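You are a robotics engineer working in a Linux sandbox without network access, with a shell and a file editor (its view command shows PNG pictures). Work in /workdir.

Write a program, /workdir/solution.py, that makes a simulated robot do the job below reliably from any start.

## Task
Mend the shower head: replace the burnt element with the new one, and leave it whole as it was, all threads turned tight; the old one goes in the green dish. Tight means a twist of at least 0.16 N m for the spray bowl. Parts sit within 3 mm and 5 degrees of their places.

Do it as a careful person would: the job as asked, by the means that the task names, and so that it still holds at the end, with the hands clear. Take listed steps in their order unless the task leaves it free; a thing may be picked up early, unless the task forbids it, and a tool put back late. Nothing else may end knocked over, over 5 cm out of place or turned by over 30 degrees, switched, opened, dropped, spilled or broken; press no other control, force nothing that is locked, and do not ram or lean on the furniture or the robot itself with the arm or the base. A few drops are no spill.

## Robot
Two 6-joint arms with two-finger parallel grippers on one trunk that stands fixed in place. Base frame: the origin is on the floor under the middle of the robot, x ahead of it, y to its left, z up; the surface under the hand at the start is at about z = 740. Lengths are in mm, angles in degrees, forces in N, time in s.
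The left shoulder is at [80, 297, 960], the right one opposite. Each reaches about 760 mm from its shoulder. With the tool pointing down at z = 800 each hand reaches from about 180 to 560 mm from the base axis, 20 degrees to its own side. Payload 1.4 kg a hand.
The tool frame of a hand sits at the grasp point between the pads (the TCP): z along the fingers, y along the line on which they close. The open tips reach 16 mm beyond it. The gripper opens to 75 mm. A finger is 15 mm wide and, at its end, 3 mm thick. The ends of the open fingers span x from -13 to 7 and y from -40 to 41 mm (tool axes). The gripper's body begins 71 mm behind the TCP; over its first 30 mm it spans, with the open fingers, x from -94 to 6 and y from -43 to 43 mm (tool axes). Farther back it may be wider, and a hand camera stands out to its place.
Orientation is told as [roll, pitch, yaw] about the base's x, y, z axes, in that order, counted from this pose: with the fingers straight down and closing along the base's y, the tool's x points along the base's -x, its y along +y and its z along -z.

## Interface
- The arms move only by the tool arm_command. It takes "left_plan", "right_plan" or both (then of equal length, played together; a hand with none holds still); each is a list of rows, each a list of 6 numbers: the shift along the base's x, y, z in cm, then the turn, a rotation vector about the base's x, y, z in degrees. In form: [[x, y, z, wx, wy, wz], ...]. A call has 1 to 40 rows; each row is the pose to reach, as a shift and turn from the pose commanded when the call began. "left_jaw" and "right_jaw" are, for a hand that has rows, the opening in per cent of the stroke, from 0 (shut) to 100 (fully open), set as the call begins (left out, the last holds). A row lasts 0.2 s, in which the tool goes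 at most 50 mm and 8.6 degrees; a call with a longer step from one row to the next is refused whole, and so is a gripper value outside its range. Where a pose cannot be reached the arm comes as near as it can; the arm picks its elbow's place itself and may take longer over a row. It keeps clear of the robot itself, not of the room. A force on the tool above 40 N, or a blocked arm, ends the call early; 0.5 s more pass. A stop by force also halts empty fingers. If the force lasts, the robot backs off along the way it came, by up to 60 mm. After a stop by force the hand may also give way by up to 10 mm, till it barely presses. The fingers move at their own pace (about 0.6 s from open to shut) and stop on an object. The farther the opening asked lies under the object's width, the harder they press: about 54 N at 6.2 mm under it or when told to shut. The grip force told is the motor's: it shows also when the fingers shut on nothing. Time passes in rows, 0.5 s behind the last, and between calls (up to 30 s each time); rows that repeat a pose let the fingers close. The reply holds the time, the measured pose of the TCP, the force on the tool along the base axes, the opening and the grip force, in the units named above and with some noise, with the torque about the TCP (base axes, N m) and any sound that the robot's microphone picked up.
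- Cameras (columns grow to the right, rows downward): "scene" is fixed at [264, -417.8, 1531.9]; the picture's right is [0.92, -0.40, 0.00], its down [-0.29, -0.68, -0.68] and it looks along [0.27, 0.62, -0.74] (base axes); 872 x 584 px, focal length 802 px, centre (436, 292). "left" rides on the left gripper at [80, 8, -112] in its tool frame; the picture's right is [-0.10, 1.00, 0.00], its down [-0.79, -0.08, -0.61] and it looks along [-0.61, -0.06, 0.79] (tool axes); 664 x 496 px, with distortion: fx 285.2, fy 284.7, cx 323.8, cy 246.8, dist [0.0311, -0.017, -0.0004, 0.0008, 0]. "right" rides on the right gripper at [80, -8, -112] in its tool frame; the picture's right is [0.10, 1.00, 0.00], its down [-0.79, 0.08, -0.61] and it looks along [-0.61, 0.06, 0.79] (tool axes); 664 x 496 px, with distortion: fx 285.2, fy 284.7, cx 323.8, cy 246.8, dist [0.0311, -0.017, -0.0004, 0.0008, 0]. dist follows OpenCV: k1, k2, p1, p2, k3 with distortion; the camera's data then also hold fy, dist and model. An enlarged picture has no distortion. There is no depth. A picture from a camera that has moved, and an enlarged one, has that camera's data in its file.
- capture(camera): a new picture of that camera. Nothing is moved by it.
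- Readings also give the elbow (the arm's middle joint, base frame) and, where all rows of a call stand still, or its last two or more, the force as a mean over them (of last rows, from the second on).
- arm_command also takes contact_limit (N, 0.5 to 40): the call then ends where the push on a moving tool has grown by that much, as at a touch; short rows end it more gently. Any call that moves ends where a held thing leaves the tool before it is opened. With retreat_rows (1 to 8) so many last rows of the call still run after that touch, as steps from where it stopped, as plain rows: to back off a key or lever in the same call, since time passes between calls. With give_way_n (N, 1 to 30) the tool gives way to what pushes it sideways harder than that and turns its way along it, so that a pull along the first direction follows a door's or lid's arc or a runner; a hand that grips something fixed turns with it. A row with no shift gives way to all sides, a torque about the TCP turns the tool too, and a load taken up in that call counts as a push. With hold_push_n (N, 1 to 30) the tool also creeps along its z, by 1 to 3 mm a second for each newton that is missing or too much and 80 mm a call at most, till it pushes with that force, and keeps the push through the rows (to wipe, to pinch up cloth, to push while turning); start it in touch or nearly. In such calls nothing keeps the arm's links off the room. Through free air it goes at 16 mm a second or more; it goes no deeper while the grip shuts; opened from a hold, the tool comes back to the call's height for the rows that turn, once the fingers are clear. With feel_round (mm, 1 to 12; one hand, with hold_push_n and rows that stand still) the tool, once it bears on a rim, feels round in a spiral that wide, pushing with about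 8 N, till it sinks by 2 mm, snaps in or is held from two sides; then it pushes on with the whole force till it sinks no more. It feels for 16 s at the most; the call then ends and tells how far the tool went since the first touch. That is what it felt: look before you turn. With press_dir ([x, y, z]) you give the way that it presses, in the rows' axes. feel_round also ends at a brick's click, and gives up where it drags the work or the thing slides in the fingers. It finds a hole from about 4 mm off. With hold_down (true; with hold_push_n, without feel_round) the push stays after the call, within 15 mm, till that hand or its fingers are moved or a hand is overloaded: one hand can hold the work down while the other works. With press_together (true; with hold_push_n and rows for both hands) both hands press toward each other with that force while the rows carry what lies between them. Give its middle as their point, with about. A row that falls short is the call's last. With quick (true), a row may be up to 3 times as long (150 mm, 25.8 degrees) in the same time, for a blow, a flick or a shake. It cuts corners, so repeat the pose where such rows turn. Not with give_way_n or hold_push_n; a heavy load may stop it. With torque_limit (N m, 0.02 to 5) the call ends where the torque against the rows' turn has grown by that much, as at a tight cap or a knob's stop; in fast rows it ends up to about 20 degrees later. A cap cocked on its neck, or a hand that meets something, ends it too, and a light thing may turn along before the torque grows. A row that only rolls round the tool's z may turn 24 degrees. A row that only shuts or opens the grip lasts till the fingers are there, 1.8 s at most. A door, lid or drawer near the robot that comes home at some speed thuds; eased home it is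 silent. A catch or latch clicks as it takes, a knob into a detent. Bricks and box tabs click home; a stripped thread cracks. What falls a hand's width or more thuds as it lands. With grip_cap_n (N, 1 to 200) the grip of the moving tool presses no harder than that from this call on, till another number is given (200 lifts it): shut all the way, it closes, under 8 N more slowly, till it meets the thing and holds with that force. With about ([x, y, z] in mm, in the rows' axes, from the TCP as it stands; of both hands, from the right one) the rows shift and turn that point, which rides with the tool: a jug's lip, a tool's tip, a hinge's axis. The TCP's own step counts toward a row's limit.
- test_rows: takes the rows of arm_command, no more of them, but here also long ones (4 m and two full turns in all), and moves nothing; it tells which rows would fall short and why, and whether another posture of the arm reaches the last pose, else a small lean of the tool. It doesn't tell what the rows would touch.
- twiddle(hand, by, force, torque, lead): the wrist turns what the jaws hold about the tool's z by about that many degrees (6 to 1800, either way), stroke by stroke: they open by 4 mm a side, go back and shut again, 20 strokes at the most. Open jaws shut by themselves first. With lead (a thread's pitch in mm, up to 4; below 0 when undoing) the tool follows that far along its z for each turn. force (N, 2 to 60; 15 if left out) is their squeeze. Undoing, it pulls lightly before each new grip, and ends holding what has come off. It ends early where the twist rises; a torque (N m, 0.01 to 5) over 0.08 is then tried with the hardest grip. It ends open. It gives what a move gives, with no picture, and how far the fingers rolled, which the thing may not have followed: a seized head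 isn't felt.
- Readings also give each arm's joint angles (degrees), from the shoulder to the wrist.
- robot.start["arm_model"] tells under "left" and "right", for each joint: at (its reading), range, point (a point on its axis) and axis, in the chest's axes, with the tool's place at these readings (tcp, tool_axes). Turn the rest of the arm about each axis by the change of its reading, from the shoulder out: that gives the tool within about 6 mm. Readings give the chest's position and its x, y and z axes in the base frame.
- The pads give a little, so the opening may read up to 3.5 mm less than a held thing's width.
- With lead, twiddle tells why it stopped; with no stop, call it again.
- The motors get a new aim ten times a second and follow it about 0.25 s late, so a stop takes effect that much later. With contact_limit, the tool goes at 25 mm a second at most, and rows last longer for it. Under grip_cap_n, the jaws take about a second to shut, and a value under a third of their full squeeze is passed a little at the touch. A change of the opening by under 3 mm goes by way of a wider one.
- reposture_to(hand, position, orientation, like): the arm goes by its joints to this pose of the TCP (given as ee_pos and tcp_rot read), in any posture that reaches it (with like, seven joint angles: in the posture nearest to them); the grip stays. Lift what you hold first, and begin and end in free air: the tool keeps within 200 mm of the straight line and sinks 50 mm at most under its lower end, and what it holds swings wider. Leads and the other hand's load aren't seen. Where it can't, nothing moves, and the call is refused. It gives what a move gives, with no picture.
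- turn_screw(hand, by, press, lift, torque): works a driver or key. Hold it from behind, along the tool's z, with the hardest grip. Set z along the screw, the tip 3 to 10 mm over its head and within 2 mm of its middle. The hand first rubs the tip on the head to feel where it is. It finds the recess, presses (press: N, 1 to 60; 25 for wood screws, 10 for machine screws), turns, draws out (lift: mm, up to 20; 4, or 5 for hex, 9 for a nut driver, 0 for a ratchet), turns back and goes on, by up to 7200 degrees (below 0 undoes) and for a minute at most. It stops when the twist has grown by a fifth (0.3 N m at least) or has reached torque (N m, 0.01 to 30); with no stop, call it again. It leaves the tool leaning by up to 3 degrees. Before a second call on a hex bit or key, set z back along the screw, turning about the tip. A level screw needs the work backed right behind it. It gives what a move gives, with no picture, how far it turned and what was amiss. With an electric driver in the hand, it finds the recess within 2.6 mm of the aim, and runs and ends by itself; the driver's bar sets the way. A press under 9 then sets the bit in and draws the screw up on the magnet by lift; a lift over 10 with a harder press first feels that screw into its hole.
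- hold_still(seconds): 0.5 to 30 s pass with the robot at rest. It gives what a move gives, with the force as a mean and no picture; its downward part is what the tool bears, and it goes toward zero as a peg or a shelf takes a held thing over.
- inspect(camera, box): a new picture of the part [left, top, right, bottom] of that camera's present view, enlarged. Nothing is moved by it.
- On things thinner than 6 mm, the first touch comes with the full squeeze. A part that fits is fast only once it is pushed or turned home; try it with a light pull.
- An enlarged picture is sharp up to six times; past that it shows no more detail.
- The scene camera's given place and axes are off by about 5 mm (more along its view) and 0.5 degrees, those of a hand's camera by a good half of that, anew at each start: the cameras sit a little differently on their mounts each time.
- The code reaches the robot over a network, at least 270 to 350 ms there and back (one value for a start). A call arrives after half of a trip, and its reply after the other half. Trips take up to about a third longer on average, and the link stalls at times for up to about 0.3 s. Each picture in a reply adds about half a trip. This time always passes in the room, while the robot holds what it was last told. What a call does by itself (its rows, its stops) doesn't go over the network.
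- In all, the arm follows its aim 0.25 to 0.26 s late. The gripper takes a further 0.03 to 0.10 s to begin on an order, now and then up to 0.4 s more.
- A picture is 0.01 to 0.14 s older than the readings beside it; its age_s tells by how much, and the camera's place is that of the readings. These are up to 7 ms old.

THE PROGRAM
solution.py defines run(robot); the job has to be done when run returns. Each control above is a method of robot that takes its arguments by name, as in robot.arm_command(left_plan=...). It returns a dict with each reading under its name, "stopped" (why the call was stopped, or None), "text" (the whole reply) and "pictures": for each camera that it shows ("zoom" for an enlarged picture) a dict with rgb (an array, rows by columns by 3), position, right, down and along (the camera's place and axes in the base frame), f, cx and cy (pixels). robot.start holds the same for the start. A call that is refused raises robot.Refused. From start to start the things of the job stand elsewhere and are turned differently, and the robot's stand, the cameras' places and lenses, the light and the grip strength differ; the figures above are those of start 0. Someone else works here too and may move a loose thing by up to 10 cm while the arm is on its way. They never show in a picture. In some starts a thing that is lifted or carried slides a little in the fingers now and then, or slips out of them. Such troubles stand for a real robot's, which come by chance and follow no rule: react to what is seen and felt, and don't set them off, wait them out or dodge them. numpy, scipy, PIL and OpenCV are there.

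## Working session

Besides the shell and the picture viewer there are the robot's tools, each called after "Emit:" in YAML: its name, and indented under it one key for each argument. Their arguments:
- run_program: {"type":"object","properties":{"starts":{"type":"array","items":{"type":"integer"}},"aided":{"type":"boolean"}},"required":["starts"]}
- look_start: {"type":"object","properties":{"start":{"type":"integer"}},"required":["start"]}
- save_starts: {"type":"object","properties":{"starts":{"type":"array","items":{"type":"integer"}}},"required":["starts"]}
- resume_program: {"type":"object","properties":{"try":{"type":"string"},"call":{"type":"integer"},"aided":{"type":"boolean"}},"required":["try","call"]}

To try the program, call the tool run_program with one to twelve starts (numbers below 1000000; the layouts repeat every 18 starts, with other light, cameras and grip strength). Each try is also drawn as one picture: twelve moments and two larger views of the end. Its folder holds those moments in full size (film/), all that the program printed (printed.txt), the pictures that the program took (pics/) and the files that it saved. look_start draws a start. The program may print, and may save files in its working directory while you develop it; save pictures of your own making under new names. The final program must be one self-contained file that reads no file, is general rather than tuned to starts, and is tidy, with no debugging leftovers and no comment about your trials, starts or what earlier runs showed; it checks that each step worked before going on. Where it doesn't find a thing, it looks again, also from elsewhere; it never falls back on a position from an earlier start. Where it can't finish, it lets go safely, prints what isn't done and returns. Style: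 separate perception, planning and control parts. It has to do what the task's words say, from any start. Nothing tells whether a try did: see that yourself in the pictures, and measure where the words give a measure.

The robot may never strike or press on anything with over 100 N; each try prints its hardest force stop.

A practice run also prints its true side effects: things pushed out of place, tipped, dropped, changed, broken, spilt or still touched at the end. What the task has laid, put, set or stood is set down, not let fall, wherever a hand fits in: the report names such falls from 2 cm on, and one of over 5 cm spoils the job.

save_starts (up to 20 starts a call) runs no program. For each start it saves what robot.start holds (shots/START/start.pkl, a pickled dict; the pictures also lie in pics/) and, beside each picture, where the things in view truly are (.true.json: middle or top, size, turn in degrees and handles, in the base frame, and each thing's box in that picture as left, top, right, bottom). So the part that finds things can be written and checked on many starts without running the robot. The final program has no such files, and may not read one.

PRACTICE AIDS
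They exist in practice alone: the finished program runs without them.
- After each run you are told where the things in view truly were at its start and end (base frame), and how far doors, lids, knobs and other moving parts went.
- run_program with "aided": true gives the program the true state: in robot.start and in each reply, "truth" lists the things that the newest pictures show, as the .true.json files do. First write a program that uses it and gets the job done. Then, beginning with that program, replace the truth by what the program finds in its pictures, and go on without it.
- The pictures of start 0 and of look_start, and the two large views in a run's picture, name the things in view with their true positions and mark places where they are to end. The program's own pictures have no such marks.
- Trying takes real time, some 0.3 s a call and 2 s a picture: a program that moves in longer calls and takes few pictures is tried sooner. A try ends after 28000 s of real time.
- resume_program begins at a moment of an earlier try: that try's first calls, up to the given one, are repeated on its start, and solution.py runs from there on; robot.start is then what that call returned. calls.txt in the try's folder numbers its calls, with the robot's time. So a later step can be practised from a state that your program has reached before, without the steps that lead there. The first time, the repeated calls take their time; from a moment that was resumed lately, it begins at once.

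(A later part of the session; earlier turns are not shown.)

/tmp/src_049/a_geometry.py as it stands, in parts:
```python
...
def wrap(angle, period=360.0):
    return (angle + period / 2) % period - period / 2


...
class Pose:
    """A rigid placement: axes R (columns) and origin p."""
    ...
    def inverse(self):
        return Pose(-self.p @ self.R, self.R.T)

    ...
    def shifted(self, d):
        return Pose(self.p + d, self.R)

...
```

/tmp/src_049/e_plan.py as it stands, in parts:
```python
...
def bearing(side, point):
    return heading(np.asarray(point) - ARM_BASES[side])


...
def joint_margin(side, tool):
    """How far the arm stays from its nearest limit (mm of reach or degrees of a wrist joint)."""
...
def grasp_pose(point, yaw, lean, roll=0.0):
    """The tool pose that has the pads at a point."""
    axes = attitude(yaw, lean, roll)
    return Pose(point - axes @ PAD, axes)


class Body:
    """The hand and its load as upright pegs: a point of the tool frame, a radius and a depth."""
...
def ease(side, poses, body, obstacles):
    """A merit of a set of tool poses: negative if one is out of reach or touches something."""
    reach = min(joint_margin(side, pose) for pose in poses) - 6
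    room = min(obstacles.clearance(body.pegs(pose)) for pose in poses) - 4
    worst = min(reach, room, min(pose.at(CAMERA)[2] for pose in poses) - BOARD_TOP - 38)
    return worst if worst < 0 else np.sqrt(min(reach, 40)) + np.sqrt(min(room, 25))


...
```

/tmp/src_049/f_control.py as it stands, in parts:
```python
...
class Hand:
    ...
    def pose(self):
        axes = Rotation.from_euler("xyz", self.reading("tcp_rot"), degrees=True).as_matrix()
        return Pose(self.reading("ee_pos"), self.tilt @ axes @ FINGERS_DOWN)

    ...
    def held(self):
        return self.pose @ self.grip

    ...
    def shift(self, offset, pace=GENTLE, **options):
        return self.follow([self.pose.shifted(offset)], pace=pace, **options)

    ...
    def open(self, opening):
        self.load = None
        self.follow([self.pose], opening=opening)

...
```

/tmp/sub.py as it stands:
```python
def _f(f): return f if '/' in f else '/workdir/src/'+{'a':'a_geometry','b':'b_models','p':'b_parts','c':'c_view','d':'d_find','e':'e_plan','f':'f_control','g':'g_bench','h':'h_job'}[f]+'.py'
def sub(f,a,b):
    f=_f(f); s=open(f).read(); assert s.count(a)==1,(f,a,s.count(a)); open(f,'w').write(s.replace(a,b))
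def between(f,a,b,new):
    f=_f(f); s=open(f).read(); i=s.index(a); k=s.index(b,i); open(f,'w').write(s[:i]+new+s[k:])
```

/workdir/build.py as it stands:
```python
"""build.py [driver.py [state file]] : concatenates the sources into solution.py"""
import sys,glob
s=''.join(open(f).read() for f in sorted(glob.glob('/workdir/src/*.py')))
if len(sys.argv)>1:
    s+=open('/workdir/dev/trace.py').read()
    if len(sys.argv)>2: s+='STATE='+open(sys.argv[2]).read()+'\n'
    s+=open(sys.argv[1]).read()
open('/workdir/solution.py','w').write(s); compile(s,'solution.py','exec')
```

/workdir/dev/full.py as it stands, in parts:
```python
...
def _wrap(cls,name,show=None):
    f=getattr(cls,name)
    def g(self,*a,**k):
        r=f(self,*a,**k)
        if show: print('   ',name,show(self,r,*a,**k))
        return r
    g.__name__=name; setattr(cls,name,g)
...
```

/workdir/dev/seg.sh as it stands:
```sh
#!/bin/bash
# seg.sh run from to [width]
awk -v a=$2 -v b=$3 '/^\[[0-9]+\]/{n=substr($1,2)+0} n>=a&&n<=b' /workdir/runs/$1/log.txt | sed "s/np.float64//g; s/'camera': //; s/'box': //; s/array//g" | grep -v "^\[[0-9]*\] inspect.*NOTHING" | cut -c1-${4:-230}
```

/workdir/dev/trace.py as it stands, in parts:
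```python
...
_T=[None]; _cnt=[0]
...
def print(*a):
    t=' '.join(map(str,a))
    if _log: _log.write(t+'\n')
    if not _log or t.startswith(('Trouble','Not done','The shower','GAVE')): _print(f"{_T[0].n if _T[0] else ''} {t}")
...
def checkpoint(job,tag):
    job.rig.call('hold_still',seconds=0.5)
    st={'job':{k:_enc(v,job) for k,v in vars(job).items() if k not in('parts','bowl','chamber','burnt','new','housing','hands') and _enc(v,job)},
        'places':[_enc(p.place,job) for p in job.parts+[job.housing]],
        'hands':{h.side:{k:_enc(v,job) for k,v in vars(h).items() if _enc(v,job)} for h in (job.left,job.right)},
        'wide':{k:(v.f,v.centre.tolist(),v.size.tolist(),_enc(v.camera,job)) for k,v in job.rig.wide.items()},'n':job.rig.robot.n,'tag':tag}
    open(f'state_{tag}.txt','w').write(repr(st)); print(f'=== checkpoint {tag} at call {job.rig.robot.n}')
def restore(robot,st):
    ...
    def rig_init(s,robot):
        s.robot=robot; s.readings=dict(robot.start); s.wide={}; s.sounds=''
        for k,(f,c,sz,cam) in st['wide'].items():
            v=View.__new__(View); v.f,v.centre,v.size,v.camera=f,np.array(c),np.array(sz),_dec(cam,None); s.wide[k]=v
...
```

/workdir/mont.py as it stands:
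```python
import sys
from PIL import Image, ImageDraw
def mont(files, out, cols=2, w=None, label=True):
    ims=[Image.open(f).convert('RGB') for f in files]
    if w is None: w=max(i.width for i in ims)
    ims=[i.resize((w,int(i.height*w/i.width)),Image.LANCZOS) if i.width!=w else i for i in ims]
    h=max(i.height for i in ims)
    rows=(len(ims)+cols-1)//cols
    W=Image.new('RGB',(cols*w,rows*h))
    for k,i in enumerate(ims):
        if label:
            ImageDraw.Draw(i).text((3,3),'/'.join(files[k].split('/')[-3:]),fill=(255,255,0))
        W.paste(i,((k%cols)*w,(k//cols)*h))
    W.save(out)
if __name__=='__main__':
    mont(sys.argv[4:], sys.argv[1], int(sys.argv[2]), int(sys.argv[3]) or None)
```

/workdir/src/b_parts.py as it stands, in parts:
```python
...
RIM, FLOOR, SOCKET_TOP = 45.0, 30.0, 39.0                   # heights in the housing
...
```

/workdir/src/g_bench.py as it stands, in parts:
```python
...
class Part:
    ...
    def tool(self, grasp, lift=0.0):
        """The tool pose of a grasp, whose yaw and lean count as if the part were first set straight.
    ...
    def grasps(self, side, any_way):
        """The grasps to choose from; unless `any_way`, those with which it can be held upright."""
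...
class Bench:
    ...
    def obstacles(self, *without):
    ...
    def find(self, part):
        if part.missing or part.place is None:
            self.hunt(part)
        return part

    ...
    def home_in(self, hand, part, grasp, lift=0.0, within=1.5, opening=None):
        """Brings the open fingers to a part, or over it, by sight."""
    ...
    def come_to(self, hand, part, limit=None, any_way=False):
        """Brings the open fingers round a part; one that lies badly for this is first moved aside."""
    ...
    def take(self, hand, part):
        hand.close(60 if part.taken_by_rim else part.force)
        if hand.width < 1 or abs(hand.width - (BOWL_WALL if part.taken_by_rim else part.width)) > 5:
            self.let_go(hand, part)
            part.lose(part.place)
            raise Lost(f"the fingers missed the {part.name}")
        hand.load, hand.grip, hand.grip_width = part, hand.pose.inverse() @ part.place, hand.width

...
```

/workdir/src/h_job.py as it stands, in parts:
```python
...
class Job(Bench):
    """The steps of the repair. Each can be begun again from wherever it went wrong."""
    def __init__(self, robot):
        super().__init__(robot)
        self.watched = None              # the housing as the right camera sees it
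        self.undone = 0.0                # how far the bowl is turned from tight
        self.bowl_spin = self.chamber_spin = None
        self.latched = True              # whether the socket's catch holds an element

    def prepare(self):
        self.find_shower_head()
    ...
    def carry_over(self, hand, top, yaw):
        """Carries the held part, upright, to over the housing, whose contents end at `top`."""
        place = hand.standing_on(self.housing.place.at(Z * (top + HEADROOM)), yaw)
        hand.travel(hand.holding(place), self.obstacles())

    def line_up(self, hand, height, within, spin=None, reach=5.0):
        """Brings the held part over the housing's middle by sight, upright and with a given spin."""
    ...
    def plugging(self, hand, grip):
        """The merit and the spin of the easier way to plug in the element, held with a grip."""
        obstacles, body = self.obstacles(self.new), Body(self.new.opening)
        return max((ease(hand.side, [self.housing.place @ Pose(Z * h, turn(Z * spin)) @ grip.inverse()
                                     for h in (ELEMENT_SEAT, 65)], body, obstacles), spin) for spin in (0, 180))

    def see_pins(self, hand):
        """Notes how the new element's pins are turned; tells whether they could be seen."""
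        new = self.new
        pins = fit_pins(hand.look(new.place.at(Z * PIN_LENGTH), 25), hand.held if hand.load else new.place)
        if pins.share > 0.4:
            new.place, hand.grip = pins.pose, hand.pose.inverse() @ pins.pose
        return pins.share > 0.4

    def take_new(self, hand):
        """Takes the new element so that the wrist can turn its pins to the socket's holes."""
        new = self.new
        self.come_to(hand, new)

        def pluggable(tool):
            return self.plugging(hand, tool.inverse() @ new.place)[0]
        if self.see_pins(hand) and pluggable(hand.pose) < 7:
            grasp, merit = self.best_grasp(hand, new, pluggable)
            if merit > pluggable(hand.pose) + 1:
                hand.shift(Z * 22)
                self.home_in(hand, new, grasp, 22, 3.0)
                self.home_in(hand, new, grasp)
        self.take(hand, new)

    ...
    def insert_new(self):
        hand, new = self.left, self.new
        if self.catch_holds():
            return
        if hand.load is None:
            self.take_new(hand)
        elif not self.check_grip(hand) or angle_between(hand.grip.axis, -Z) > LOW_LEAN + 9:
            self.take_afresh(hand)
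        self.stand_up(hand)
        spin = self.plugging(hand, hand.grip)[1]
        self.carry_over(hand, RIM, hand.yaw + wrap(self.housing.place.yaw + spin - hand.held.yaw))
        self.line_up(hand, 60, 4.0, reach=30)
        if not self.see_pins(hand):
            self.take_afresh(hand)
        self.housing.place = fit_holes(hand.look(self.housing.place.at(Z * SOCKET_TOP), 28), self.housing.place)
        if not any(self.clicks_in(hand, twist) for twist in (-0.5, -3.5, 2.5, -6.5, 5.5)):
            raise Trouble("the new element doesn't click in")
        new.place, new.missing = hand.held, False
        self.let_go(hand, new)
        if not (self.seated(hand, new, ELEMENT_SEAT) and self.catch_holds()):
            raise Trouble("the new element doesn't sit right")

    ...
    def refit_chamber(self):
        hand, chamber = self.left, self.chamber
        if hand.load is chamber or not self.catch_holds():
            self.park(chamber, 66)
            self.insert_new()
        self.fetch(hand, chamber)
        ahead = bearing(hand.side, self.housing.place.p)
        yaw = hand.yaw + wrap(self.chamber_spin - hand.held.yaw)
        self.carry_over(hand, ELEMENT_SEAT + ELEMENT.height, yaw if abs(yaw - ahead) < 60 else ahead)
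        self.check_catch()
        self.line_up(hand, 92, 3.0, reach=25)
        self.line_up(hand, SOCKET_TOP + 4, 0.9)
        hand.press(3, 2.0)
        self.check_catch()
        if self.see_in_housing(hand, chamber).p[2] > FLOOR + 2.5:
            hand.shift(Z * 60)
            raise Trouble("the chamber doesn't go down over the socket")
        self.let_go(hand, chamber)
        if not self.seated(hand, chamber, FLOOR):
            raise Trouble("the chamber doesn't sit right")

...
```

```bash
cd /workdir; dev/seg.sh 052_start14 172 195 260;  dev/seg.sh 052_start14 112 124 260; dev/seg.sh 052_start212 94 104 260
```

```text
[172] inspect {'left', [232, 52, 383, 164]}
      holes yaw=3.5 from 0.0
[173] inspect {'left', [211, 121, 433, 286]}
      fit ELEMENT p=[522.6  39.2 816.3] d=[-0.  0. -0.] tilt=[-0.3 -1.  57.3] yaw=0.0 share=0.94 n=198
[174] inspect {'left', [159, 0, 456, 222]}
      fit HOUSING p=[523.5  36.2 756.9] d=[ 0.  -0.   0.1] tilt=[-0.  -0.  57.3] yaw=3.5 share=0.93 n=779
      TRUE [('new element', [524.0, 42.0, 836.0], 89.0, 1), ('shower housing', [557.0, 40.0, 774.0], -89.0, 0)]
    see_in_housing ('new element', ([-0.8,  3.1, 59.5]), ([-0.4, -1. ]), -3.5, None)
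[175] t=404.5 arm_ left 8 [  1.3  -2.7 -17.4  -1.    0.3   3. ]  -> p=[517.8, 35.3, 840.6] r=[-5.4, -55.2, 27.3] F=[-2.6, 2.4, 0.3] Tz=-0.03 w=30.9 g=43.4 
[176] inspect {'left', [211, 121, 433, 286]}
      fit ELEMENT p=[523.6  37.7 797.9] d=[-0.2  0.  -0.1] tilt=[ 0.3 -0.3 57.3] yaw=3.1 share=0.91 n=191
[177] inspect {'left', [167, 34, 463, 255]}
      fit HOUSING p=[523.1  34.3 756.8] d=[-0.4 -1.9 -0.1] tilt=[-0.1 -0.  57.3] yaw=3.5 share=0.93 n=711
      TRUE [('new element', [525.0, 42.0, 818.0], 92.0, 1), ('shower housing', [557.0, 40.0, 774.0], -89.0, 0)]
    see_in_housing ('new element', ([ 0.7,  3.3, 41.1]), ([ 0.3, -0.2]), -0.4, None)
[178] t=408.5 arm_ left 9 [-0.5 -3.4  0.9  0.   0.   0. ]  -> p=[517.1, 30.9, 842.1] r=[-5.4, -55.1, 27.2] F=[-3.2, 3.3, 1.5] Tz=-0.05 w=30.9 g=43.4 
[179] inspect {'left', [211, 120, 433, 286]}
      fit ELEMENT p=[522.7  33.5 798.9] d=[ 0. -0. -0.] tilt=[ 0.5 -0.1 57.3] yaw=3.0 share=0.92 n=193
[180] inspect {'left', [172, 33, 465, 253]}
      fit HOUSING p=[522.1  33.  756.6] d=[-0.9 -1.3 -0.2] tilt=[ 0.   0.  57.3] yaw=3.5 share=0.93 n=716
      TRUE [('new element', [525.0, 39.0, 819.0], 92.0, 1), ('shower housing', [557.0, 40.0, 774.0], -89.0, 0)]
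    see_in_housing ('new element', ([ 0.6,  0.4, 42.3]), ([ 0.5, -0.2]), -0.5, None)
[181] t=411.3 arm_ left 3 [-0.6 -0.3 -6.8  0.   0.   0. ]  -> p=[517.0, 30.6, 835.7] r=[-5.5, -55.1, 27.3] F=[-0.2, 0.3, 1.9] Tz=-0.05 w=30.9 g=43.3 
[182] t=414.0 arm_ left 9 [0. 0. 0. 0. 0. 0.] {'hold_push_n': 4.0, 'press_dir': [-0.18084628350799317, -0.07586936274205174, -0.9805806756909201]} -> p=[517.2, 31.8, 830.4] r=[-5.2, -56.1, 27.6] F=[-1.8, 0.1, 5.5] Tz=-0.07 w=30.9 g=43.8 
[183] inspect {'left', [211, 120, 433, 286]}
      fit ELEMENT p=[524.1  35.1 787.5] d=[0.6 0.1 0. ] tilt=[-0.4 -0.6 57.3] yaw=3.5 share=0.83 n=174
[184] inspect {'left', [167, 54, 465, 276]}
      fit HOUSING p=[522.8  34.8 756.2] d=[ 0.7  1.7 -0.4] tilt=[-0.1 -0.4 57.3] yaw=3.5 share=0.91 n=671
      TRUE [('new element', [525.0, 39.0, 808.0], 93.0, 1), ('shower housing', [557.0, 40.0, 775.0], -89.0, 0)]
    see_in_housing ('new element', ([ 1.4,  0.4, 31.3]), ([-0.3, -0.2]), 0.0, None)
[185] t=418.1 arm_ left 10 [0. 0. 0. 0. 0. 0.] {'hold_push_n': 7.0, 'press_dir': [-0.1801769362465889, -0.07744552993124337, -0.9805806756909202]} -> p=[518.2, 32.2, 828.6] r=[-5.4, -57.1, 28.3] F=[-4.5, 2.1, 8.5] Tz=-0.2 w=30.9 g=42.9 
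[186] t=420.1 arm_ left 6 [ 0.  0. 28.  0.  0.  0.]  -> p=[517.5, 29.9, 843.4] r=[-6.1, -56.1, 28.7] F=[2.9, -0.2, -7.0] Tz=-0.02 w=30.9 g=43.0 
[187] inspect {'left', [211, 121, 432, 286]}
      fit ELEMENT p=[522.4  31.6 800.9] d=[-2.1 -1.   0.1] tilt=[ 0.8  1.  57.3] yaw=3.8 share=0.83 n=175
[188] inspect {'left', [108, 0, 526, 312]}
      fit HOUSING p=[521.5  31.2 769.9] d=[-2.9 -1.6 14.2] tilt=[ 0.8  0.7 57.3] yaw=3.5 share=0.92 n=480
      TRUE [('new element', [525.0, 39.0, 819.0], 93.0, 1), ('shower housing', [556.0, 39.0, 785.0], -89.0, 1)]
    see_in_housing ('new element', ([ 0.5, -0. , 31. ]), ([0. , 0.3]), 0.3, None)
[189] t=423.4 arm_ left 6 [  0.   0. -28.   0.   0.   0.]  -> p=[517.6, 32.5, 828.6] r=[-5.9, -57.0, 28.9] F=[-5.2, 0.3, 9.6] Tz=-0.04 w=30.9 g=43.1 
[190] t=424.9 arm_ left 2 [0. 0. 0. 0. 0. 0.] {'left_jaw': 73.33333333333333} -> p=[516.8, 31.2, 823.1] r=[-6.0, -56.0, 28.5] F=[-1.4, 0.8, 1.3] Tz=0.04 w=54.8 g=0.1 
[191] t=426.3 arm_ left 3 [ 0.  0. 30.  0.  0.  0.]  -> p=[517.2, 30.8, 846.8] r=[-5.8, -55.9, 28.2] F=[-0.3, 0.3, -2.0] Tz=0.01 w=54.8 g=0.0 
[192] inspect {'left', [210, 84, 433, 251]}
      fit ELEMENT p=[523.8  34.6 788.7] d=[ 0.3 -0.7  2.5] tilt=[ 1.1  0.8 57.3] yaw=4.2 share=0.74 n=251
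[193] inspect {'left', [160, 10, 474, 245]}
      fit HOUSING p=[525.8  36.  758.5] d=[2.3 0.7 3.2] tilt=[-1.9 -1.  57.3] yaw=3.5 share=0.93 n=661
      TRUE [('new element', [525.0, 39.0, 808.0], 93.0, 0), ('shower housing', [556.0, 39.0, 774.0], -89.0, 0)]
    see_in_housing ('new element', ([ 0.2, -0.1, 30.5]), ([1.9, 0.9]), 0.7, None)
[194] t=428.9 hold left   {'seconds': 0.5} -> p=[517.1, 30.9, 847.0] r=[-5.7, -55.9, 28.2] F=[0.9, -0.5, -1.9] Tz=0.0 w=54.8 g=0.0 
=== checkpoint insert_new at call 194
##### refit_chamber t=428.9 undone=900
    best_grasp ('left', 'chamber', (Grasp(yaw=(2.6690837688575826), lean=(30.0), hold=None, aside=0.0), (11.32455532033676)))
[195] t=432.5 arm_ left 13 [-31.2 289.   -1.7  -5.8  25.1 -20.4] {'left_jaw': 100.0} -> p=[486.3, 319.2, 848.5] r=[-3.9, -30.3, 7.1] F=[-0.2, -0.6, 1.2] Tz=0.01 w=74.9 g=0.1 
[112] inspect {'left', [215, 99, 426, 257]}
      fit CHAMBER p=[524.9  36.4 786.4] d=[-0.2 -0.2  0. ] tilt=[-0.  -0.  57.3] yaw=-0.0 share=0.82 n=276
[113] t=276.2 arm_ left 8 [ -0.2  -0.2 -22.5  -0.1   0.    0.3]  -> p=[520.8, 37.8, 830.6] r=[-1.4, -31.2, -28.6] F=[-1.9, 0.9, 1.6] Tz=-0.05 w=74.8 g=0.0 
[114] inspect {'left', [212, 131, 436, 298]}
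      fit CHAMBER p=[524.6  35.5 786.3] d=[-0.3 -0.9 -0.1] tilt=[-0.1  0.  57.3] yaw=0.0 share=0.82 n=277
[115] t=279.1 arm_ left 2 [0. 0. 0. 0. 0. 0.] {'grip_cap_n': 30.0, 'left_jaw': 0.0} -> p=[522.1, 37.3, 830.0] r=[-1.4, -31.3, -28.6] F=[-4.5, 2.5, -0.5] Tz=-0.01 w=52.8 g=26.9 
      TRUE [('heating chamber', [525.0, 39.0, 810.0], -88.0, 0)]
    take ('chamber', 900, None)
[116] t=282.3 arm_ left 12 [ 0.  0. 66.  0.  0.  0.]  -> p=[522.4, 37.9, 889.5] r=[-1.4, -31.1, -28.6] F=[-0.6, -0.4, -1.9] Tz=0.0 w=52.9 g=28.0 
[117] t=288.4 arm_ left 26 [-40.  282.1 -65.8  -0.   -0.2  32. ]  -> p=[480.6, 321.9, 828.6] r=[-0.9, -31.2, 3.6] F=[0.2, 0.3, 0.9] Tz=0.0 w=52.9 g=28.1 
[118] inspect {'left', [209, 130, 434, 299]}
      fit CHAMBER p=[484.2 322.6 783.4] d=[-0.9  0.2 -1.9] tilt=[-0.8 -0.6 57.3] yaw=32.5 share=0.83 n=190
[119] t=290.8 arm_ left 5 [  1.9  -2.4 -19.4  -0.6   0.8  -0.5]  -> p=[481.4, 320.6, 814.8] r=[-1.2, -30.5, 3.6] F=[-10.8, -0.5, 17.1] Tz=0.02 w=53.0 g=28.1 
[120] t=295.3 arm_ left 18 [0. 0. 0. 0. 0. 0.] {'hold_push_n': 2.0, 'press_dir': [0.0, 0.0, -1.0]} -> p=[483.2, 320.2, 816.8] r=[-1.3, -30.7, 3.6] F=[0.2, 1.2, 1.0] Tz=0.01 w=53.0 g=28.3 
[121] t=296.7 arm_ left 2 [0. 0. 0. 0. 0. 0.] {'left_jaw': 100.0} -> p=[483.2, 319.8, 816.6] r=[-1.5, -30.7, 3.6] F=[-2.5, -0.3, 1.6] Tz=0.0 w=74.7 g=0.1 
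[122] t=298.2 arm_ left 3 [ 0.  0. 30.  0.  0.  0.]  -> p=[485.9, 319.7, 843.0] r=[-1.5, -31.0, 3.6] F=[0.2, -0.1, -2.0] Tz=-0.01 w=74.7 g=0.1 
[123] inspect {'left', [202, 77, 438, 252]}
      fit CHAMBER p=[490.6 322.  755.5] d=[  5.1   1.3 -15.8] tilt=[-0.5 -1.3 57.3] yaw=32.2 share=0.87 n=241
      TRUE [('heating chamber', [490.0, 321.0, 780.0], -49.0, 0), ('new element', [433.0, -92.0, 776.0], 23.0, 0), ('spray bowl', [606.0, 280.0, 788.0], 108.0, 0), ('shower housing', [556.0, 40.0, 774.0], -89.0, 0), ('shower work board', [585.0, 40.0, 761.0], 
    put_down (([485.4, 319.8, 752. ]), None)
[124] t=300.1 hold left   {'seconds': 0.5} -> p=[485.5, 319.6, 843.0] r=[-1.5, -30.9, 3.6] F=[0.5, 0.3, -2.3] Tz=-0.03 w=74.7 g=0.0 
=== checkpoint remove_chamber at call 124
##### discard_burnt t=300.1 undone=900
    best_grasp ('left', 'burnt element', (Grasp(yaw=(-39.21073386045888), lean=(30.0), hold=None, aside=0.0), (10.039248165356854)))
    into_dish ('left', (7.5), 35, ([  2.8, -22.2,   9.2]))
    best_grasp ('right', 'burnt element', (Grasp(yaw=(46.12921363771639), lean=(36.0), hold=None, aside=0.0), (10.06219737931886)))
    into_dish ('right', (11.3), 33, ([ 18.3, -12.9,   8.7]))
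[94] inspect {'left', [127, 39, 509, 324]}
      fit BOWL p=[522.5  37.6 798.3] d=[ 0.4  0.9 -0.2] tilt=[ 0.1 -0.2 57.3] yaw=82.6 share=0.74 n=275
      dots p=[522.6  37.4 798.4] tilt=[0.1 0. ] yaw=82.7 share=0.97 n=91
[95] t=246.4 arm_ left 2 [0. 0. 0. 0. 0. 0.] {'grip_cap_n': 40.0, 'left_jaw': 0.0} -> p=[523.3, 41.6, 873.6] r=[0.0, -32.6, -89.4] F=[-3.3, 1.7, 2.1] Tz=0.03 w=33.4 g=33.3 
      TRUE [('spray bowl', [524.0, 39.0, 831.0], 21.0, 0)]
    take ('spray bowl', 831, None)
[96] t=252.7 arm_ left 26 [ -5.6  -8.9   0.4  -1.6   1.9 120. ] {'torque_limit': 0.45} -> p=[520.0, 31.0, 875.3] r=[-2.4, -32.5, 30.8] F=[-4.7, 4.0, -0.6] Tz=-0.02 w=33.4 g=33.5 
[97] t=254.6 arm_ left 5 [ 0.  0. 20.  0.  0.  0.]  -> p=[519.0, 31.3, 893.9] r=[-2.1, -32.4, 31.0] F=[-4.7, 5.0, -0.9] Tz=-0.02 w=33.4 g=33.3 
[98] inspect {'right', [244, 79, 422, 213]}
      fit BOWL p=[522.6  36.7 805.7] d=[-2.5 -1.6  8.6] tilt=[ 0.6 -0.1 57.3] yaw=0.0 share=0.78 n=324
      dots p=[522.4  36.4 806.1] tilt=[ 0.6 -0.1] yaw=21.3 share=0.72 n=77
      fit HOUSING_SIDE p=[524.9  36.8 743.6] d=[-0.1 -1.5  0. ] tilt=[ 0.   0.  57.3] yaw=0.5 share=0.50 n=180
      TRUE [('spray bowl', [522.0, 38.0, 850.0], 140.0, 1), ('shower housing', [556.0, 39.0, 774.0], -89.0, 0)]
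    bowl_height ((61.0), 950, None)
[99] t=258.3 arm_ left 8 [ 0.  0. 42.  0.  0.  0.]  -> p=[518.6, 31.9, 934.6] r=[-2.0, -32.4, 30.9] F=[2.1, -0.1, -0.6] Tz=-0.01 w=33.4 g=33.0 
[100] t=261.6 arm_ left 22 [ -1.9 267.9 -79.4   0.2   2.  -29.9]  -> p=[536.8, 162.0, 944.6] r=[-1.7, -31.5, 17.8] F=[-3.4, 1.7, 0.1] Tz=0.0 w=0.1 g=43.6 ['stopped in row 12 (left hand): the held thing left the tool; the commanded pose is now the measured one'
Trouble: the spray bowl slipped out of the fingers
[101] t=266.4 arm_ right 19 [-229.2 -335.8  -38.9    1.8   36.8 -111.6] {'right_jaw': 100.0} -> p=[174.6, -495.1, 960.2] r=[0.4, -5.6, -59.2] F=[0.2, -0.1, 0.5] Tz=0.03 w=74.6 g=0.1 
[102] t=272.6 arm_ left 26 [-454.   361.2   16.9  -20.9   17.9   65.9] {'left_jaw': 100.0} -> p=[79.5, 528.1, 958.5] r=[0.9, -5.1, 85.7] F=[0.8, 1.8, 0.5] Tz=0.04 w=75.0 g=0.1 
[103] capture {'scene'}
[104] inspect {'scene', [305, 315, 450, 412]}
      resting BOWL at [510.5 232.9 752. ] p=[509.1 235.5 827.3] tilt=[  0.1  -0.7 -57.3] share=0.98 n=277
      TRUE [('spray bowl', [513.0, 232.0, 788.0], -125.0, 180)]
    hunt ('spray bowl', ([510.7, 233.1, 788.2]), ([  0.1,  -0.7, -57.3]), None)
    best_grasp ('left', 'spray bowl', (Grasp(yaw=(-13.391972141522391), lean=48, hold=7, aside=(-54.7)), (11.32455532033676)))
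    best_grasp ('left', 'spray bowl', (Grasp(yaw=(-13.391972141522391), lean=48, hold=7, aside=(-54.7)), (11.32455532033676)))
    best_grasp ('right', 'spray bowl', (Grasp(yaw=(29.816344571446145), lean=48, hold=7, aside=(-54.7)), (-14.852881540298995)))
    best_grasp ('left', 'spray bowl', (Grasp(yaw=(-13.391972141522391), lean=48, hold=7, aside=(-54.7)), (11.32455532033676)))
```

```bash
cd /workdir; ls runs/052_start14/pics | head -20; ls runs/052_start14 | grep -E "fit1(18|23)"; python mont.py pics/m.png 2 660 runs/052_start14/pics/001_scene.png runs/052_start14/fit118*.jpg runs/052_start14/fit123*.jpg runs/052_start14/film/*05*; ls runs/052_start14/film; dev/seg.sh 052_start14 0 10 200
```

```text
000_left.json
000_left.png
000_right.json
000_right.png
000_scene.json
000_scene.png
004_scene.json
004_scene.png
005_zoom.json
005_zoom.png
006_scene.json
006_scene.png
007_scene.json
007_scene.png
008_zoom.json
008_zoom.png
010_zoom.json
010_zoom.png
011_zoom.json
011_zoom.png
fit118_044_CHAMBER.jpg
fit123_045_CHAMBER.jpg
00_0s.png
01_29s.png
02_56s.png
03_98s.png
04_132s.png
05_197s.png
06_249s.png
07_346s.png
08_406s.png
09_556s.png
10_655s.png
11_755s.png
##### prepare t=0 undone=0
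[1] t=4.8 arm_ left 20 [-85.9 407.3 -69.2   3.1  -4.2  60.6] {'left_jaw': 100.0} -> p=[172.8, 493.4, 958.6] r=[0.4, -4.5, 60.7] F=[0.6, 1.8, 0.6] Tz=0.09 w=75.0 g=0.1 
[2] t=9.7 arm_ right 20 [-219.6 -377.3  -22.2   -4.2   -3.9  -85.7] {'right_jaw': 100.0} -> p=[76.8, -523.2, 960.1] r=[-0.4, -4.4, -85.6] F=[0.1, -1.8, 0.6] Tz=-0.04 w=74.9 g=0.0 
[3] capture {'scene'}
[4] inspect {'scene', [300, 230, 604, 433]}
      fit BOWL p=[525.   31.3 785.8] d=[ 8.9 16.9 -2.2] tilt=[-0.1  0.4 57.3] yaw=0.0 share=0.65 n=250
[5] capture {'scene'}
      dish [ 520.6 -237.4  756. ] 0.87
      TRUE []
    see_dish (True, ([ 520.6, -237.4,  756. ]), None)
[6] capture {'scene'}
[7] inspect {'scene', [337, 365, 537, 499]}
      resting ELEMENT at [ 432.2 -101.5  752. ] p=[433.8 -98.5 748. ] tilt=[-0.   0.6 57.3] share=0.78 n=167
      TRUE [('new element', [433.0, -92.0, 776.0], 23.0, 0)]
    hunt ('new element', ([ 431.9, -101.8,  776.5]), ([-0. ,  0.6, 57.3]), None)
[8] inspect {'left', [176, 139, 474, 363]}
      fit shape p=[174.1 492.2 957.6] d=[ 1.  -0.2 -0.9] tilt=[  2.1   4.1 -57.1] yaw=-119.4 share=0.93 n=120
[9] inspect {'right', [175, 140, 474, 364]}
      fit shape p=[  77.9 -519.2  961.6] d=[0.4 3.9 1.8] tilt=[  0.2  -4.3 -57.1] yaw=94.6 share=0.97 n=125
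[10] t=23.2 hold left   {'seconds': 0.5} -> p=[173.4, 493.0, 958.5] r=[0.3, -4.7, 60.6] F=[-0.2, 1.8, 0.0] Tz=0.03 w=75.0 g=0.1 
=== checkpoint prepare at call 10
##### remove_bowl t=23.2 undone=0Traceback (most recent call last):
  File "/workdir/mont.py", line 16, in <module>
    mont(sys.argv[4:], sys.argv[1], int(sys.argv[2]), int(sys.argv[3]) or None)
    ~~~~^^^^^^^^^^^^^^^^^^^^^^^^^^^^^^^^^^^^^^^^^^^^^^^^^^^^^^^^^^^^^^^^^^^^^^^
  File "/workdir/mont.py", line 4, in mont
    ims=[Image.open(f).convert('RGB') for f in files]
         ~~~~~~~~~~^^^
    fp = builtins.open(filename, "rb")
FileNotFoundError: [Errno 2] No such file or directory: 'runs/052_start14/pics/001_scene.png'
```

```bash
cd /workdir; python mont.py pics/m.png 2 660 runs/052_start14/pics/004_scene.png runs/052_start14/fit118*.jpg runs/052_start14/fit123*.jpg runs/052_start14/film/07_346s.png; cat runs/052_start14/state_prepare.txt | cut -c1-700
```

```text
{'job': {'dish': ('P', [520.5609900382788, -237.42668270964873, 756.0], [[1.0, 0.0, 0.0], [0.0, 1.0, 0.0], [0.0, 0.0, 1.0]]), 'clutter': ('L', [('A', [641.8646034111479, -124.7016995216469, 760.0]), ('A', [512.6581061546761, -122.20843752368523, 760.0])]), 'watched': ('V', None), 'undone': ('V', 0.0), 'bowl_spin': ('V', None), 'chamber_spin': ('V', None), 'latched': ('V', True)}, 'places': [('P', [523.5181051725931, 28.659598264435903, 788.0010667328154], [[1.0, 0.0, 0.0], [0.0, 1.0, 0.0], [0.0, 0.0, 1.0]]), ('P', [523.5181051725931, 28.659598264435903, 782.0010667328154], [[1.0, 0.0, 0.0], [0.0, 1.0, 0.0], [0.0, 0.0, 1.0]]), ('P', [523.5181051725931, 28.659598264435903, 783.0010667328154], 
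```

View /workdir/pics/m.png

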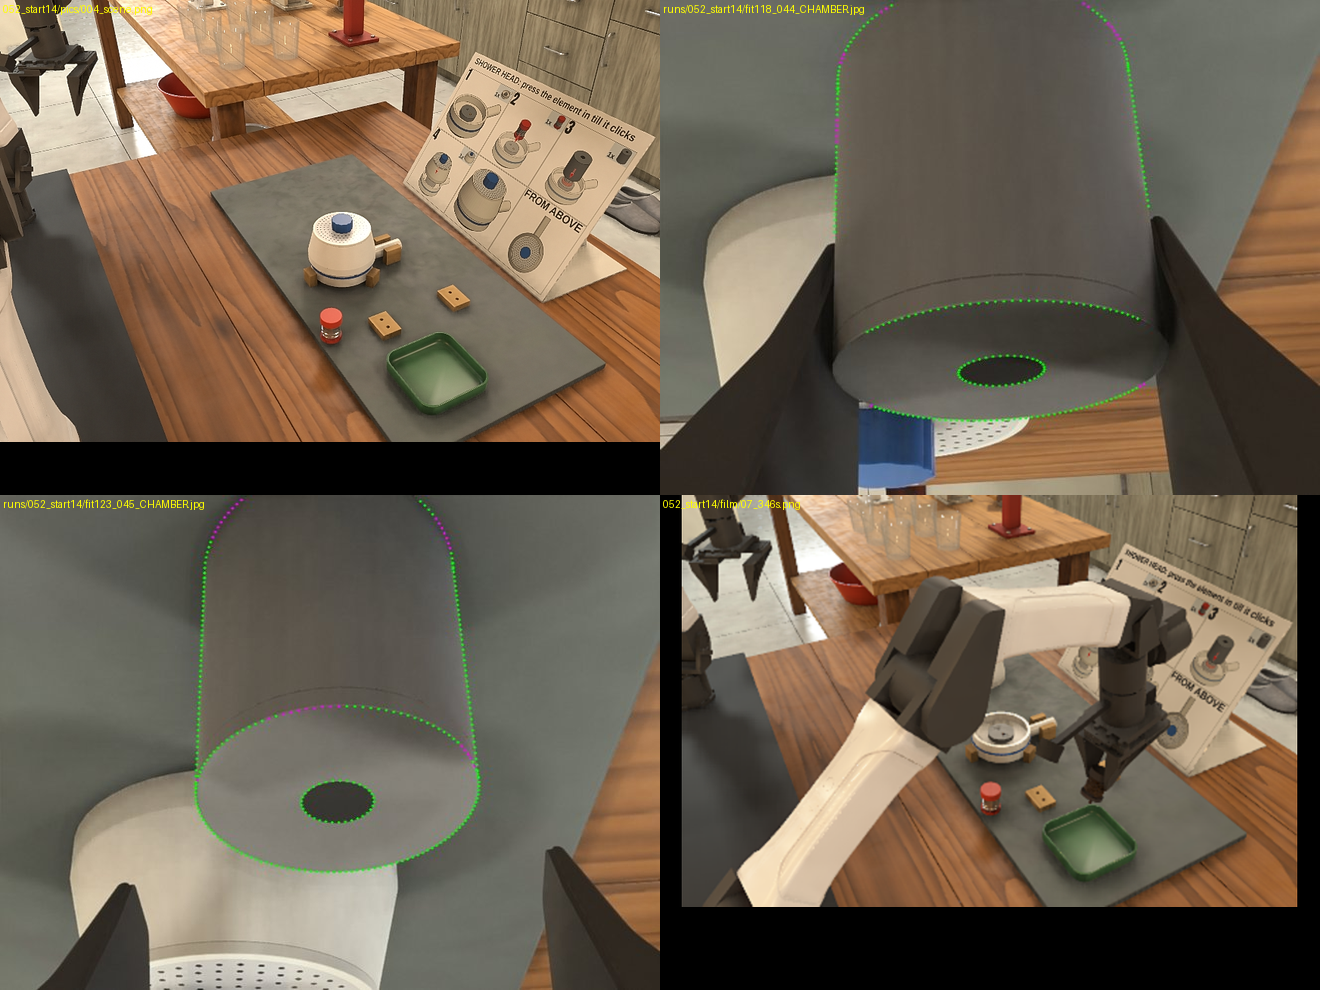

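```bash
cd /workdir; export OMP_NUM_THREADS=1 OPENBLAS_NUM_THREADS=1; cat > /tmp/pl.py <<'E'
import glob
exec(''.join(open(f).read() for f in sorted(glob.glob('/workdir/src/*.py'))))
for hx,hy in ((525,40),(525,90),(525,140),(525,240),(475,140),(475,240)):
    h=Pose([hx,hy,752]); out=[]
    for rel in range(-100,101,10):
        yaw=bearing('left',h.p)+rel
        out.append(round(min(joint_margin('left',grasp_pose(h.p+Z*(z+38),yaw,54)) for z in (31,65))-6))
    print((hx,hy),round(bearing('left',h.p)),out)
E
python /tmp/pl.py; dev/seg.sh 052_start212 340 378 200 | grep -E "arm_|pins|see_in"
```

```text
(525, 40) -29 [-76, -45, -13, 21, 32, 37, 44, 52, 62, 58, 57, 58, 62, 52, 44, 37, 32, 21, -13, -45, -76]
(525, 90) -24 [-55, -26, 0, 25, 32, 37, 44, 52, 59, 55, 54, 55, 59, 52, 44, 37, 32, 25, 0, -26, -55]
(525, 140) -19 [-37, -26, 6, 28, 31, 36, 43, 52, 56, 53, 52, 53, 56, 52, 43, 36, 31, 28, 6, -26, -37]
(525, 240) -7 [-37, -12, 10, 28, 31, 36, 43, 51, 54, 50, 49, 50, 54, 51, 43, 36, 31, 28, 10, -12, -37]
(475, 140) -21 [-25, -6, 14, 28, 31, 36, 43, 51, 52, 48, 47, 48, 52, 51, 43, 36, 31, 28, 14, -6, -25]
(475, 240) -8 [-17, -3, 12, 28, 30, 35, 42, 51, 49, 45, 44, 45, 49, 51, 42, 35, 30, 28, 12, -3, -17]
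[340] t=718.4 arm_ left 3 [ 0.  0. 10.  0.  0.  0.]  -> p=[508.6, 35.8, 846.6] r=[-5.7, -54.0, 58.9] F=[-3.0, 3.2, -0.4] Tz=-0.01 w=30.8 g=41.3 
[342] t=721.4 arm_ left 7 [11.7 -8.3 28.7  2.2  2.3 -0.4]  -> p=[521.3, 25.7, 872.7] r=[-14.1, -53.5, 65.7] F=[-2.0, 2.0, -1.0] Tz=0.02 w=30.8 g=40.6 ['left hand out of reach, approached as far as the
    see_in_housing ('new element', ([ 7.4, -6.4, 71.3]), ([-5.,  4.]), 0.4, None)
[345] t=724.9 arm_ left 9 [ -3.4   2.9 -11.    3.6   5.3   0. ]  -> p=[521.0, 28.1, 875.7] r=[-12.8, -53.7, 64.3] F=[-0.5, 0.8, -0.2] Tz=0.04 w=30.8 g=41.1 ['left hand out of reach, approached as far 
    see_in_housing ('new element', ([ 3.9, -1.3, 70.2]), ([-3.7,  2.9]), -0.0, None)
[348] t=728.2 arm_ left 8 [ -0.7  -1.3 -10.    2.7   3.9   0. ]  -> p=[512.6, 36.6, 872.0] r=[-6.5, -54.5, 58.4] F=[2.7, -4.0, -1.2] Tz=-0.01 w=30.8 g=40.4 ['left hand out of reach, approached as far 
    see_in_housing ('new element', ([-6.2,  9. , 67.9]), ([-1.1,  0.3]), -0.9, None)
[351] t=731.2 arm_ left 8 [ 6.8 -8.7 -7.9  0.   0.   0. ]  -> p=[512.5, 34.5, 874.1] r=[-6.9, -54.3, 58.5] F=[1.4, -1.3, -1.6] Tz=0.02 w=30.8 g=40.8 ['left hand out of reach, approached as far as the 
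    see_in_housing ('new element', ([-5.3,  7.9, 69.7]), ([-1.2,  0.6]), -1.1, None)
[354] t=734.1 arm_ left 8 [ 5.8 -7.4 -9.8  0.   0.   0. ]  -> p=[517.9, 28.9, 880.2] r=[-10.5, -53.8, 61.4] F=[-3.0, 3.5, -0.6] Tz=0.0 w=30.8 g=41.5 ['left hand out of reach, approached as far as the 
    see_in_housing ('new element', ([ 2.3,  0.3, 76.9]), ([-2.9,  2.6]), -1.0, None)
[357] t=737.4 arm_ left 8 [  0.3  -2.4 -16.8   2.4   3.1  -0. ]  -> p=[517.9, 29.8, 878.2] r=[-9.5, -53.9, 60.3] F=[1.0, -1.2, -0.7] Tz=0.03 w=30.8 g=40.7 ['left hand out of reach, approached as far a
    see_in_housing ('new element', ([ 0.9,  1.5, 73.6]), ([-2.2,  2. ]), -1.4, None)
[360] t=741.2 arm_ left 7 [ -0.8  -1.6 -13.6   0.    0.    0. ]  -> p=[511.9, 33.1, 863.9] r=[-5.7, -54.3, 57.1] F=[-3.4, 2.7, -0.8] Tz=0.01 w=30.8 g=40.9 
    see_in_housing ('new element', ([-5.6,  7.7, 60.7]), ([-0.7,  0.2]), -1.6, None)
[363] t=744.5 arm_ left 9 [ 6.  -7.2 -0.7  0.   0.   0. ]  -> p=[516.2, 28.3, 875.8] r=[-8.7, -54.0, 59.3] F=[-2.4, 2.9, 0.6] Tz=0.0 w=30.8 g=40.6 ['left hand out of reach, approached as far as the ar
    see_in_housing ('new element', ([ 0.3,  1.5, 72.4]), ([-2.1,  1.7]), -1.7, None)
[366] t=748.3 arm_ left 7 [ -0.2  -1.5 -12.4   0.    0.    0. ]  -> p=[512.9, 29.9, 863.2] r=[-6.5, -54.2, 57.4] F=[0.4, -0.4, 0.3] Tz=0.0 w=30.8 g=40.8 
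      pins yaw=0.6 share=0.70 n=431
    see_in_housing ('new element', ([-4.6,  3.8, 60.1]), ([-1.1,  0.5]), -1.4, None)
[371] t=753.8 arm_ left 8 [  4.8  -3.7 -18.    0.    0.    0. ]  -> p=[517.5, 26.2, 844.7] r=[-6.8, -54.2, 57.7] F=[0.6, -0.1, 0.1] Tz=0.03 w=30.8 g=40.4 
    see_in_housing ('new element', ([-0.5, -0.1, 41.1]), ([-0.8,  1.1]), -1.3, None)
[374] t=756.8 arm_ left 2 [-0.3 -0.4 -5.6  0.   0.   0. ]  -> p=[517.5, 27.3, 841.4] r=[-6.3, -55.0, 57.1] F=[-3.0, 3.2, 0.7] Tz=0.0 w=30.8 g=41.1 
[375] t=759.5 arm_ left 9 [0. 0. 0. 0. 0. 0.] {'hold_push_n': 4.0, 'press_dir': [-0.1209385660964183, -0.1543871811132023, -0.9805806756909201]} -> p=[518.5, 27.1, 833.4] r=[-6.7, -56.2, 57.2] F=[3.3,
[376] t=761.0 arm_ left 2 [0. 0. 0. 0. 0. 0.] {'left_jaw': 73.33333333333333} -> p=[515.0, 25.5, 826.3] r=[-5.6, -54.8, 56.3] F=[-1.3, 0.4, -0.4] Tz=-0.02 w=54.6 g=0.1 
[377] t=762.5 arm_ left 3 [ 0.  0. 30.  0.  0.  0.]  -> p=[521.0, 19.5, 860.1] r=[-10.4, -54.1, 60.2] F=[-2.7, 2.7, -0.1] Tz=0.04 w=54.6 g=0.1 
```

```bash
cd /workdir; python - <<'E'
exec(open('/tmp/sub.py').read())
sub('h','''        self.come_to(hand, new)

        def pluggable(tool):
            return self.plugging(hand, tool.inverse() @ new.place)[0]
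        if self.see_pins(hand) and pluggable(hand.pose) < 7:
''','''        self.come_to(hand, new)
        self.see_pins(hand)

        def pluggable(tool):
            return self.plugging(hand, tool.inverse() @ new.place)[0]
        if self.pins_known and pluggable(hand.pose) < 7:
''')
sub('h','''            new.place, hand.grip = pins.pose, hand.pose.inverse() @ pins.pose
''','''            new.place, hand.grip, self.pins_known = pins.pose, hand.pose.inverse() @ pins.pose, True
''')
sub('h','''        self.latched = True              # whether the socket's catch holds an element
''','''        self.latched = True              # whether the socket's catch holds an element
        self.pins_known = False          # whether the new element's spin has been seen
''')
sub('h','''        spin = self.plugging(hand, hand.grip)[1]
        self.carry_over(hand, RIM, hand.yaw + wrap(self.housing.place.yaw + spin - hand.held.yaw))
        self.line_up(hand, 60, 4.0, reach=30)
        if not self.see_pins(hand):
''','''        ahead = bearing(hand.side, self.housing.place.p)
        yaw = hand.yaw + self.housing.place.yaw + self.plugging(hand, hand.grip)[1] - hand.held.yaw
        self.carry_over(hand, RIM, ahead + np.clip(wrap(yaw - ahead), -70, 70))
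        self.line_up(hand, 60, 4.0, reach=30)
        if not self.see_pins(hand) or self.plugging(hand, hand.grip)[0] < -8:
''')
s=open('dev/trace.py').read()
s=s.replace("s.wide={}; s.sounds=''","s.wide={}; s.sounds=''; s.gains={k:np.array(v) for k,v in st['gains'].items()}")
s=s.replace("'n':job.rig.robot.n,","'gains':{k:v.tolist() for k,v in job.rig.gains.items()},'n':job.rig.robot.n,")
open('dev/trace.py','w').write(s)
E
python build.py dev/full.py; tail -30 dev/drops.py
```

```text
import sys as _sys
_D={'step':None,'todo':set(),'rng':None}
_att2=Job.attempt
def _attempt2(self,step):
    _D['step']=step.__name__
    return _att2(self,step)
Job.attempt=_attempt2
_follow=Hand.follow
def _dropping(self,*legs,pace=STEADY,origin=None,opening=None,**options):
    caller=_sys._getframe(1).f_code.co_name
    rng=_D['rng']
    if self.load and _D['step'] in _D['todo'] and caller in('travel','hop') and self.held.p[2]>BOARD_TOP+(50 if self.load.shape is not ELEMENT else 5) and rng.random()<(0.65 if caller=='travel' else 0.4):
        rows=[self.pose]
        for leg in legs: rows+=paced(rows[-1],leg,*pace)
        k=int(rng.integers(1,len(rows)))
        _D['todo'].discard(_D['step'])
        self.play(rows[1:k+1])
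        print('FORCED DROP',self.load.name,'row',k,'of',len(rows),self.held.p)
        self.play([self.pose]*2,**{f'{self.side}_jaw':min(100,(self.width+7)/.75)})
        return _follow(self,[self.pose],opening=0,grip_cap_n=15.0)
    return _follow(self,*legs,pace=pace,origin=origin,opening=opening,**options)
Hand.follow=_dropping
def run(robot):
    rng=_D['rng']=np.random.default_rng(int(abs(sum(robot.start['left_joint angles'])*10+sum(robot.start['pictures']['scene']['position'])*1000))+SEED)
    _D['todo']=set(rng.choice(STEPS,NDROP,replace=False))
    print('DROPS',_D['todo'])
    Job(Tracer(robot)).work()
SEED=1; NDROP=3
STEPS=['remove_bowl','remove_chamber','discard_burnt','insert_new','refit_chamber','refit_bowl']
```

Emit:
run_program:
  starts: [212]
  aided: true

```text
start 212: the program ran to its end; ended at 787 s after 346 calls; force stops 0; side effects: none; picture: runs/053_start212/film.png
truly, at the start (base frame, mm): new element middle [433.0, -92.0, 776.0], turned 23.0 degrees; spray bowl middle [525.0, 40.0, 824.0], turned -90.0 degrees; scrap dish top [525.0, -225.0, 756.0], turned -90.0 degrees; shower housing middle [557.0, 40.0, 774.0], turned -90.0 degrees; green dish middle [525.0, -225.0, 763.0], turned -90.0 degrees
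truly, at the end (base frame, mm): new element middle [525.0, 41.0, 808.0], turned 91.0 degrees; spray bowl middle [525.0, 41.0, 824.0], turned -92.0 degrees; burnt element middle [534.0, -231.0, 778.0], turned -105.0 degrees; scrap dish top [525.0, -225.0, 756.0], turned -90.0 degrees
346 The shower head is mended.
```

```bash
cd /workdir; cat > dev/badpins.py <<'E'
exec(open('/workdir/dev/full.py').read()) if False else None
E
python - <<'E'
s=open('/workdir/dev/full.py').read()
s+='''
_take_new=Job.take_new; _B={'n':0}
def _bad(self,hand):
    _B['n']+=1
    if _B['n']>1 or self.find(self.new).place.lying: return _take_new(self,hand)
    new=self.new
    self.come_to(hand,new); self.see_pins(hand)
    best=None
    for g in new.grasps(hand.side,False):
        tool=new.tool(g); m=self.plugging(hand,tool.inverse()@new.place)[0]
        e=ease(hand.side,[tool,tool.shifted(Z*50)],Body(new.opening),self.obstacles(new))
        if e>0 and (best is None or m<best[0]): best=(m,g)
    print('FORCED bad grasp',best)
    hand.shift(Z*22); self.home_in(hand,new,best[1],22,3.0); self.home_in(hand,new,best[1]); self.take(hand,new)
Job.take_new=_bad
_sp=Job.see_pins
def _see_pins(self,hand):
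    if hand.load is None and self.new.place.lying and BLIND(): print('FORCED blind'); return False
    return _sp(self,hand)
Job.see_pins=_see_pins
BLIND=lambda: int(abs(_T[0].start['left_joint angles'][0])*10)%2==0
_wrap(Job,'take_afresh')
_pl=Job.put_aside
'''
open('/workdir/dev/badpins.py','w').write(s)
E
python build.py dev/badpins.py
```

```text
(no output)
```

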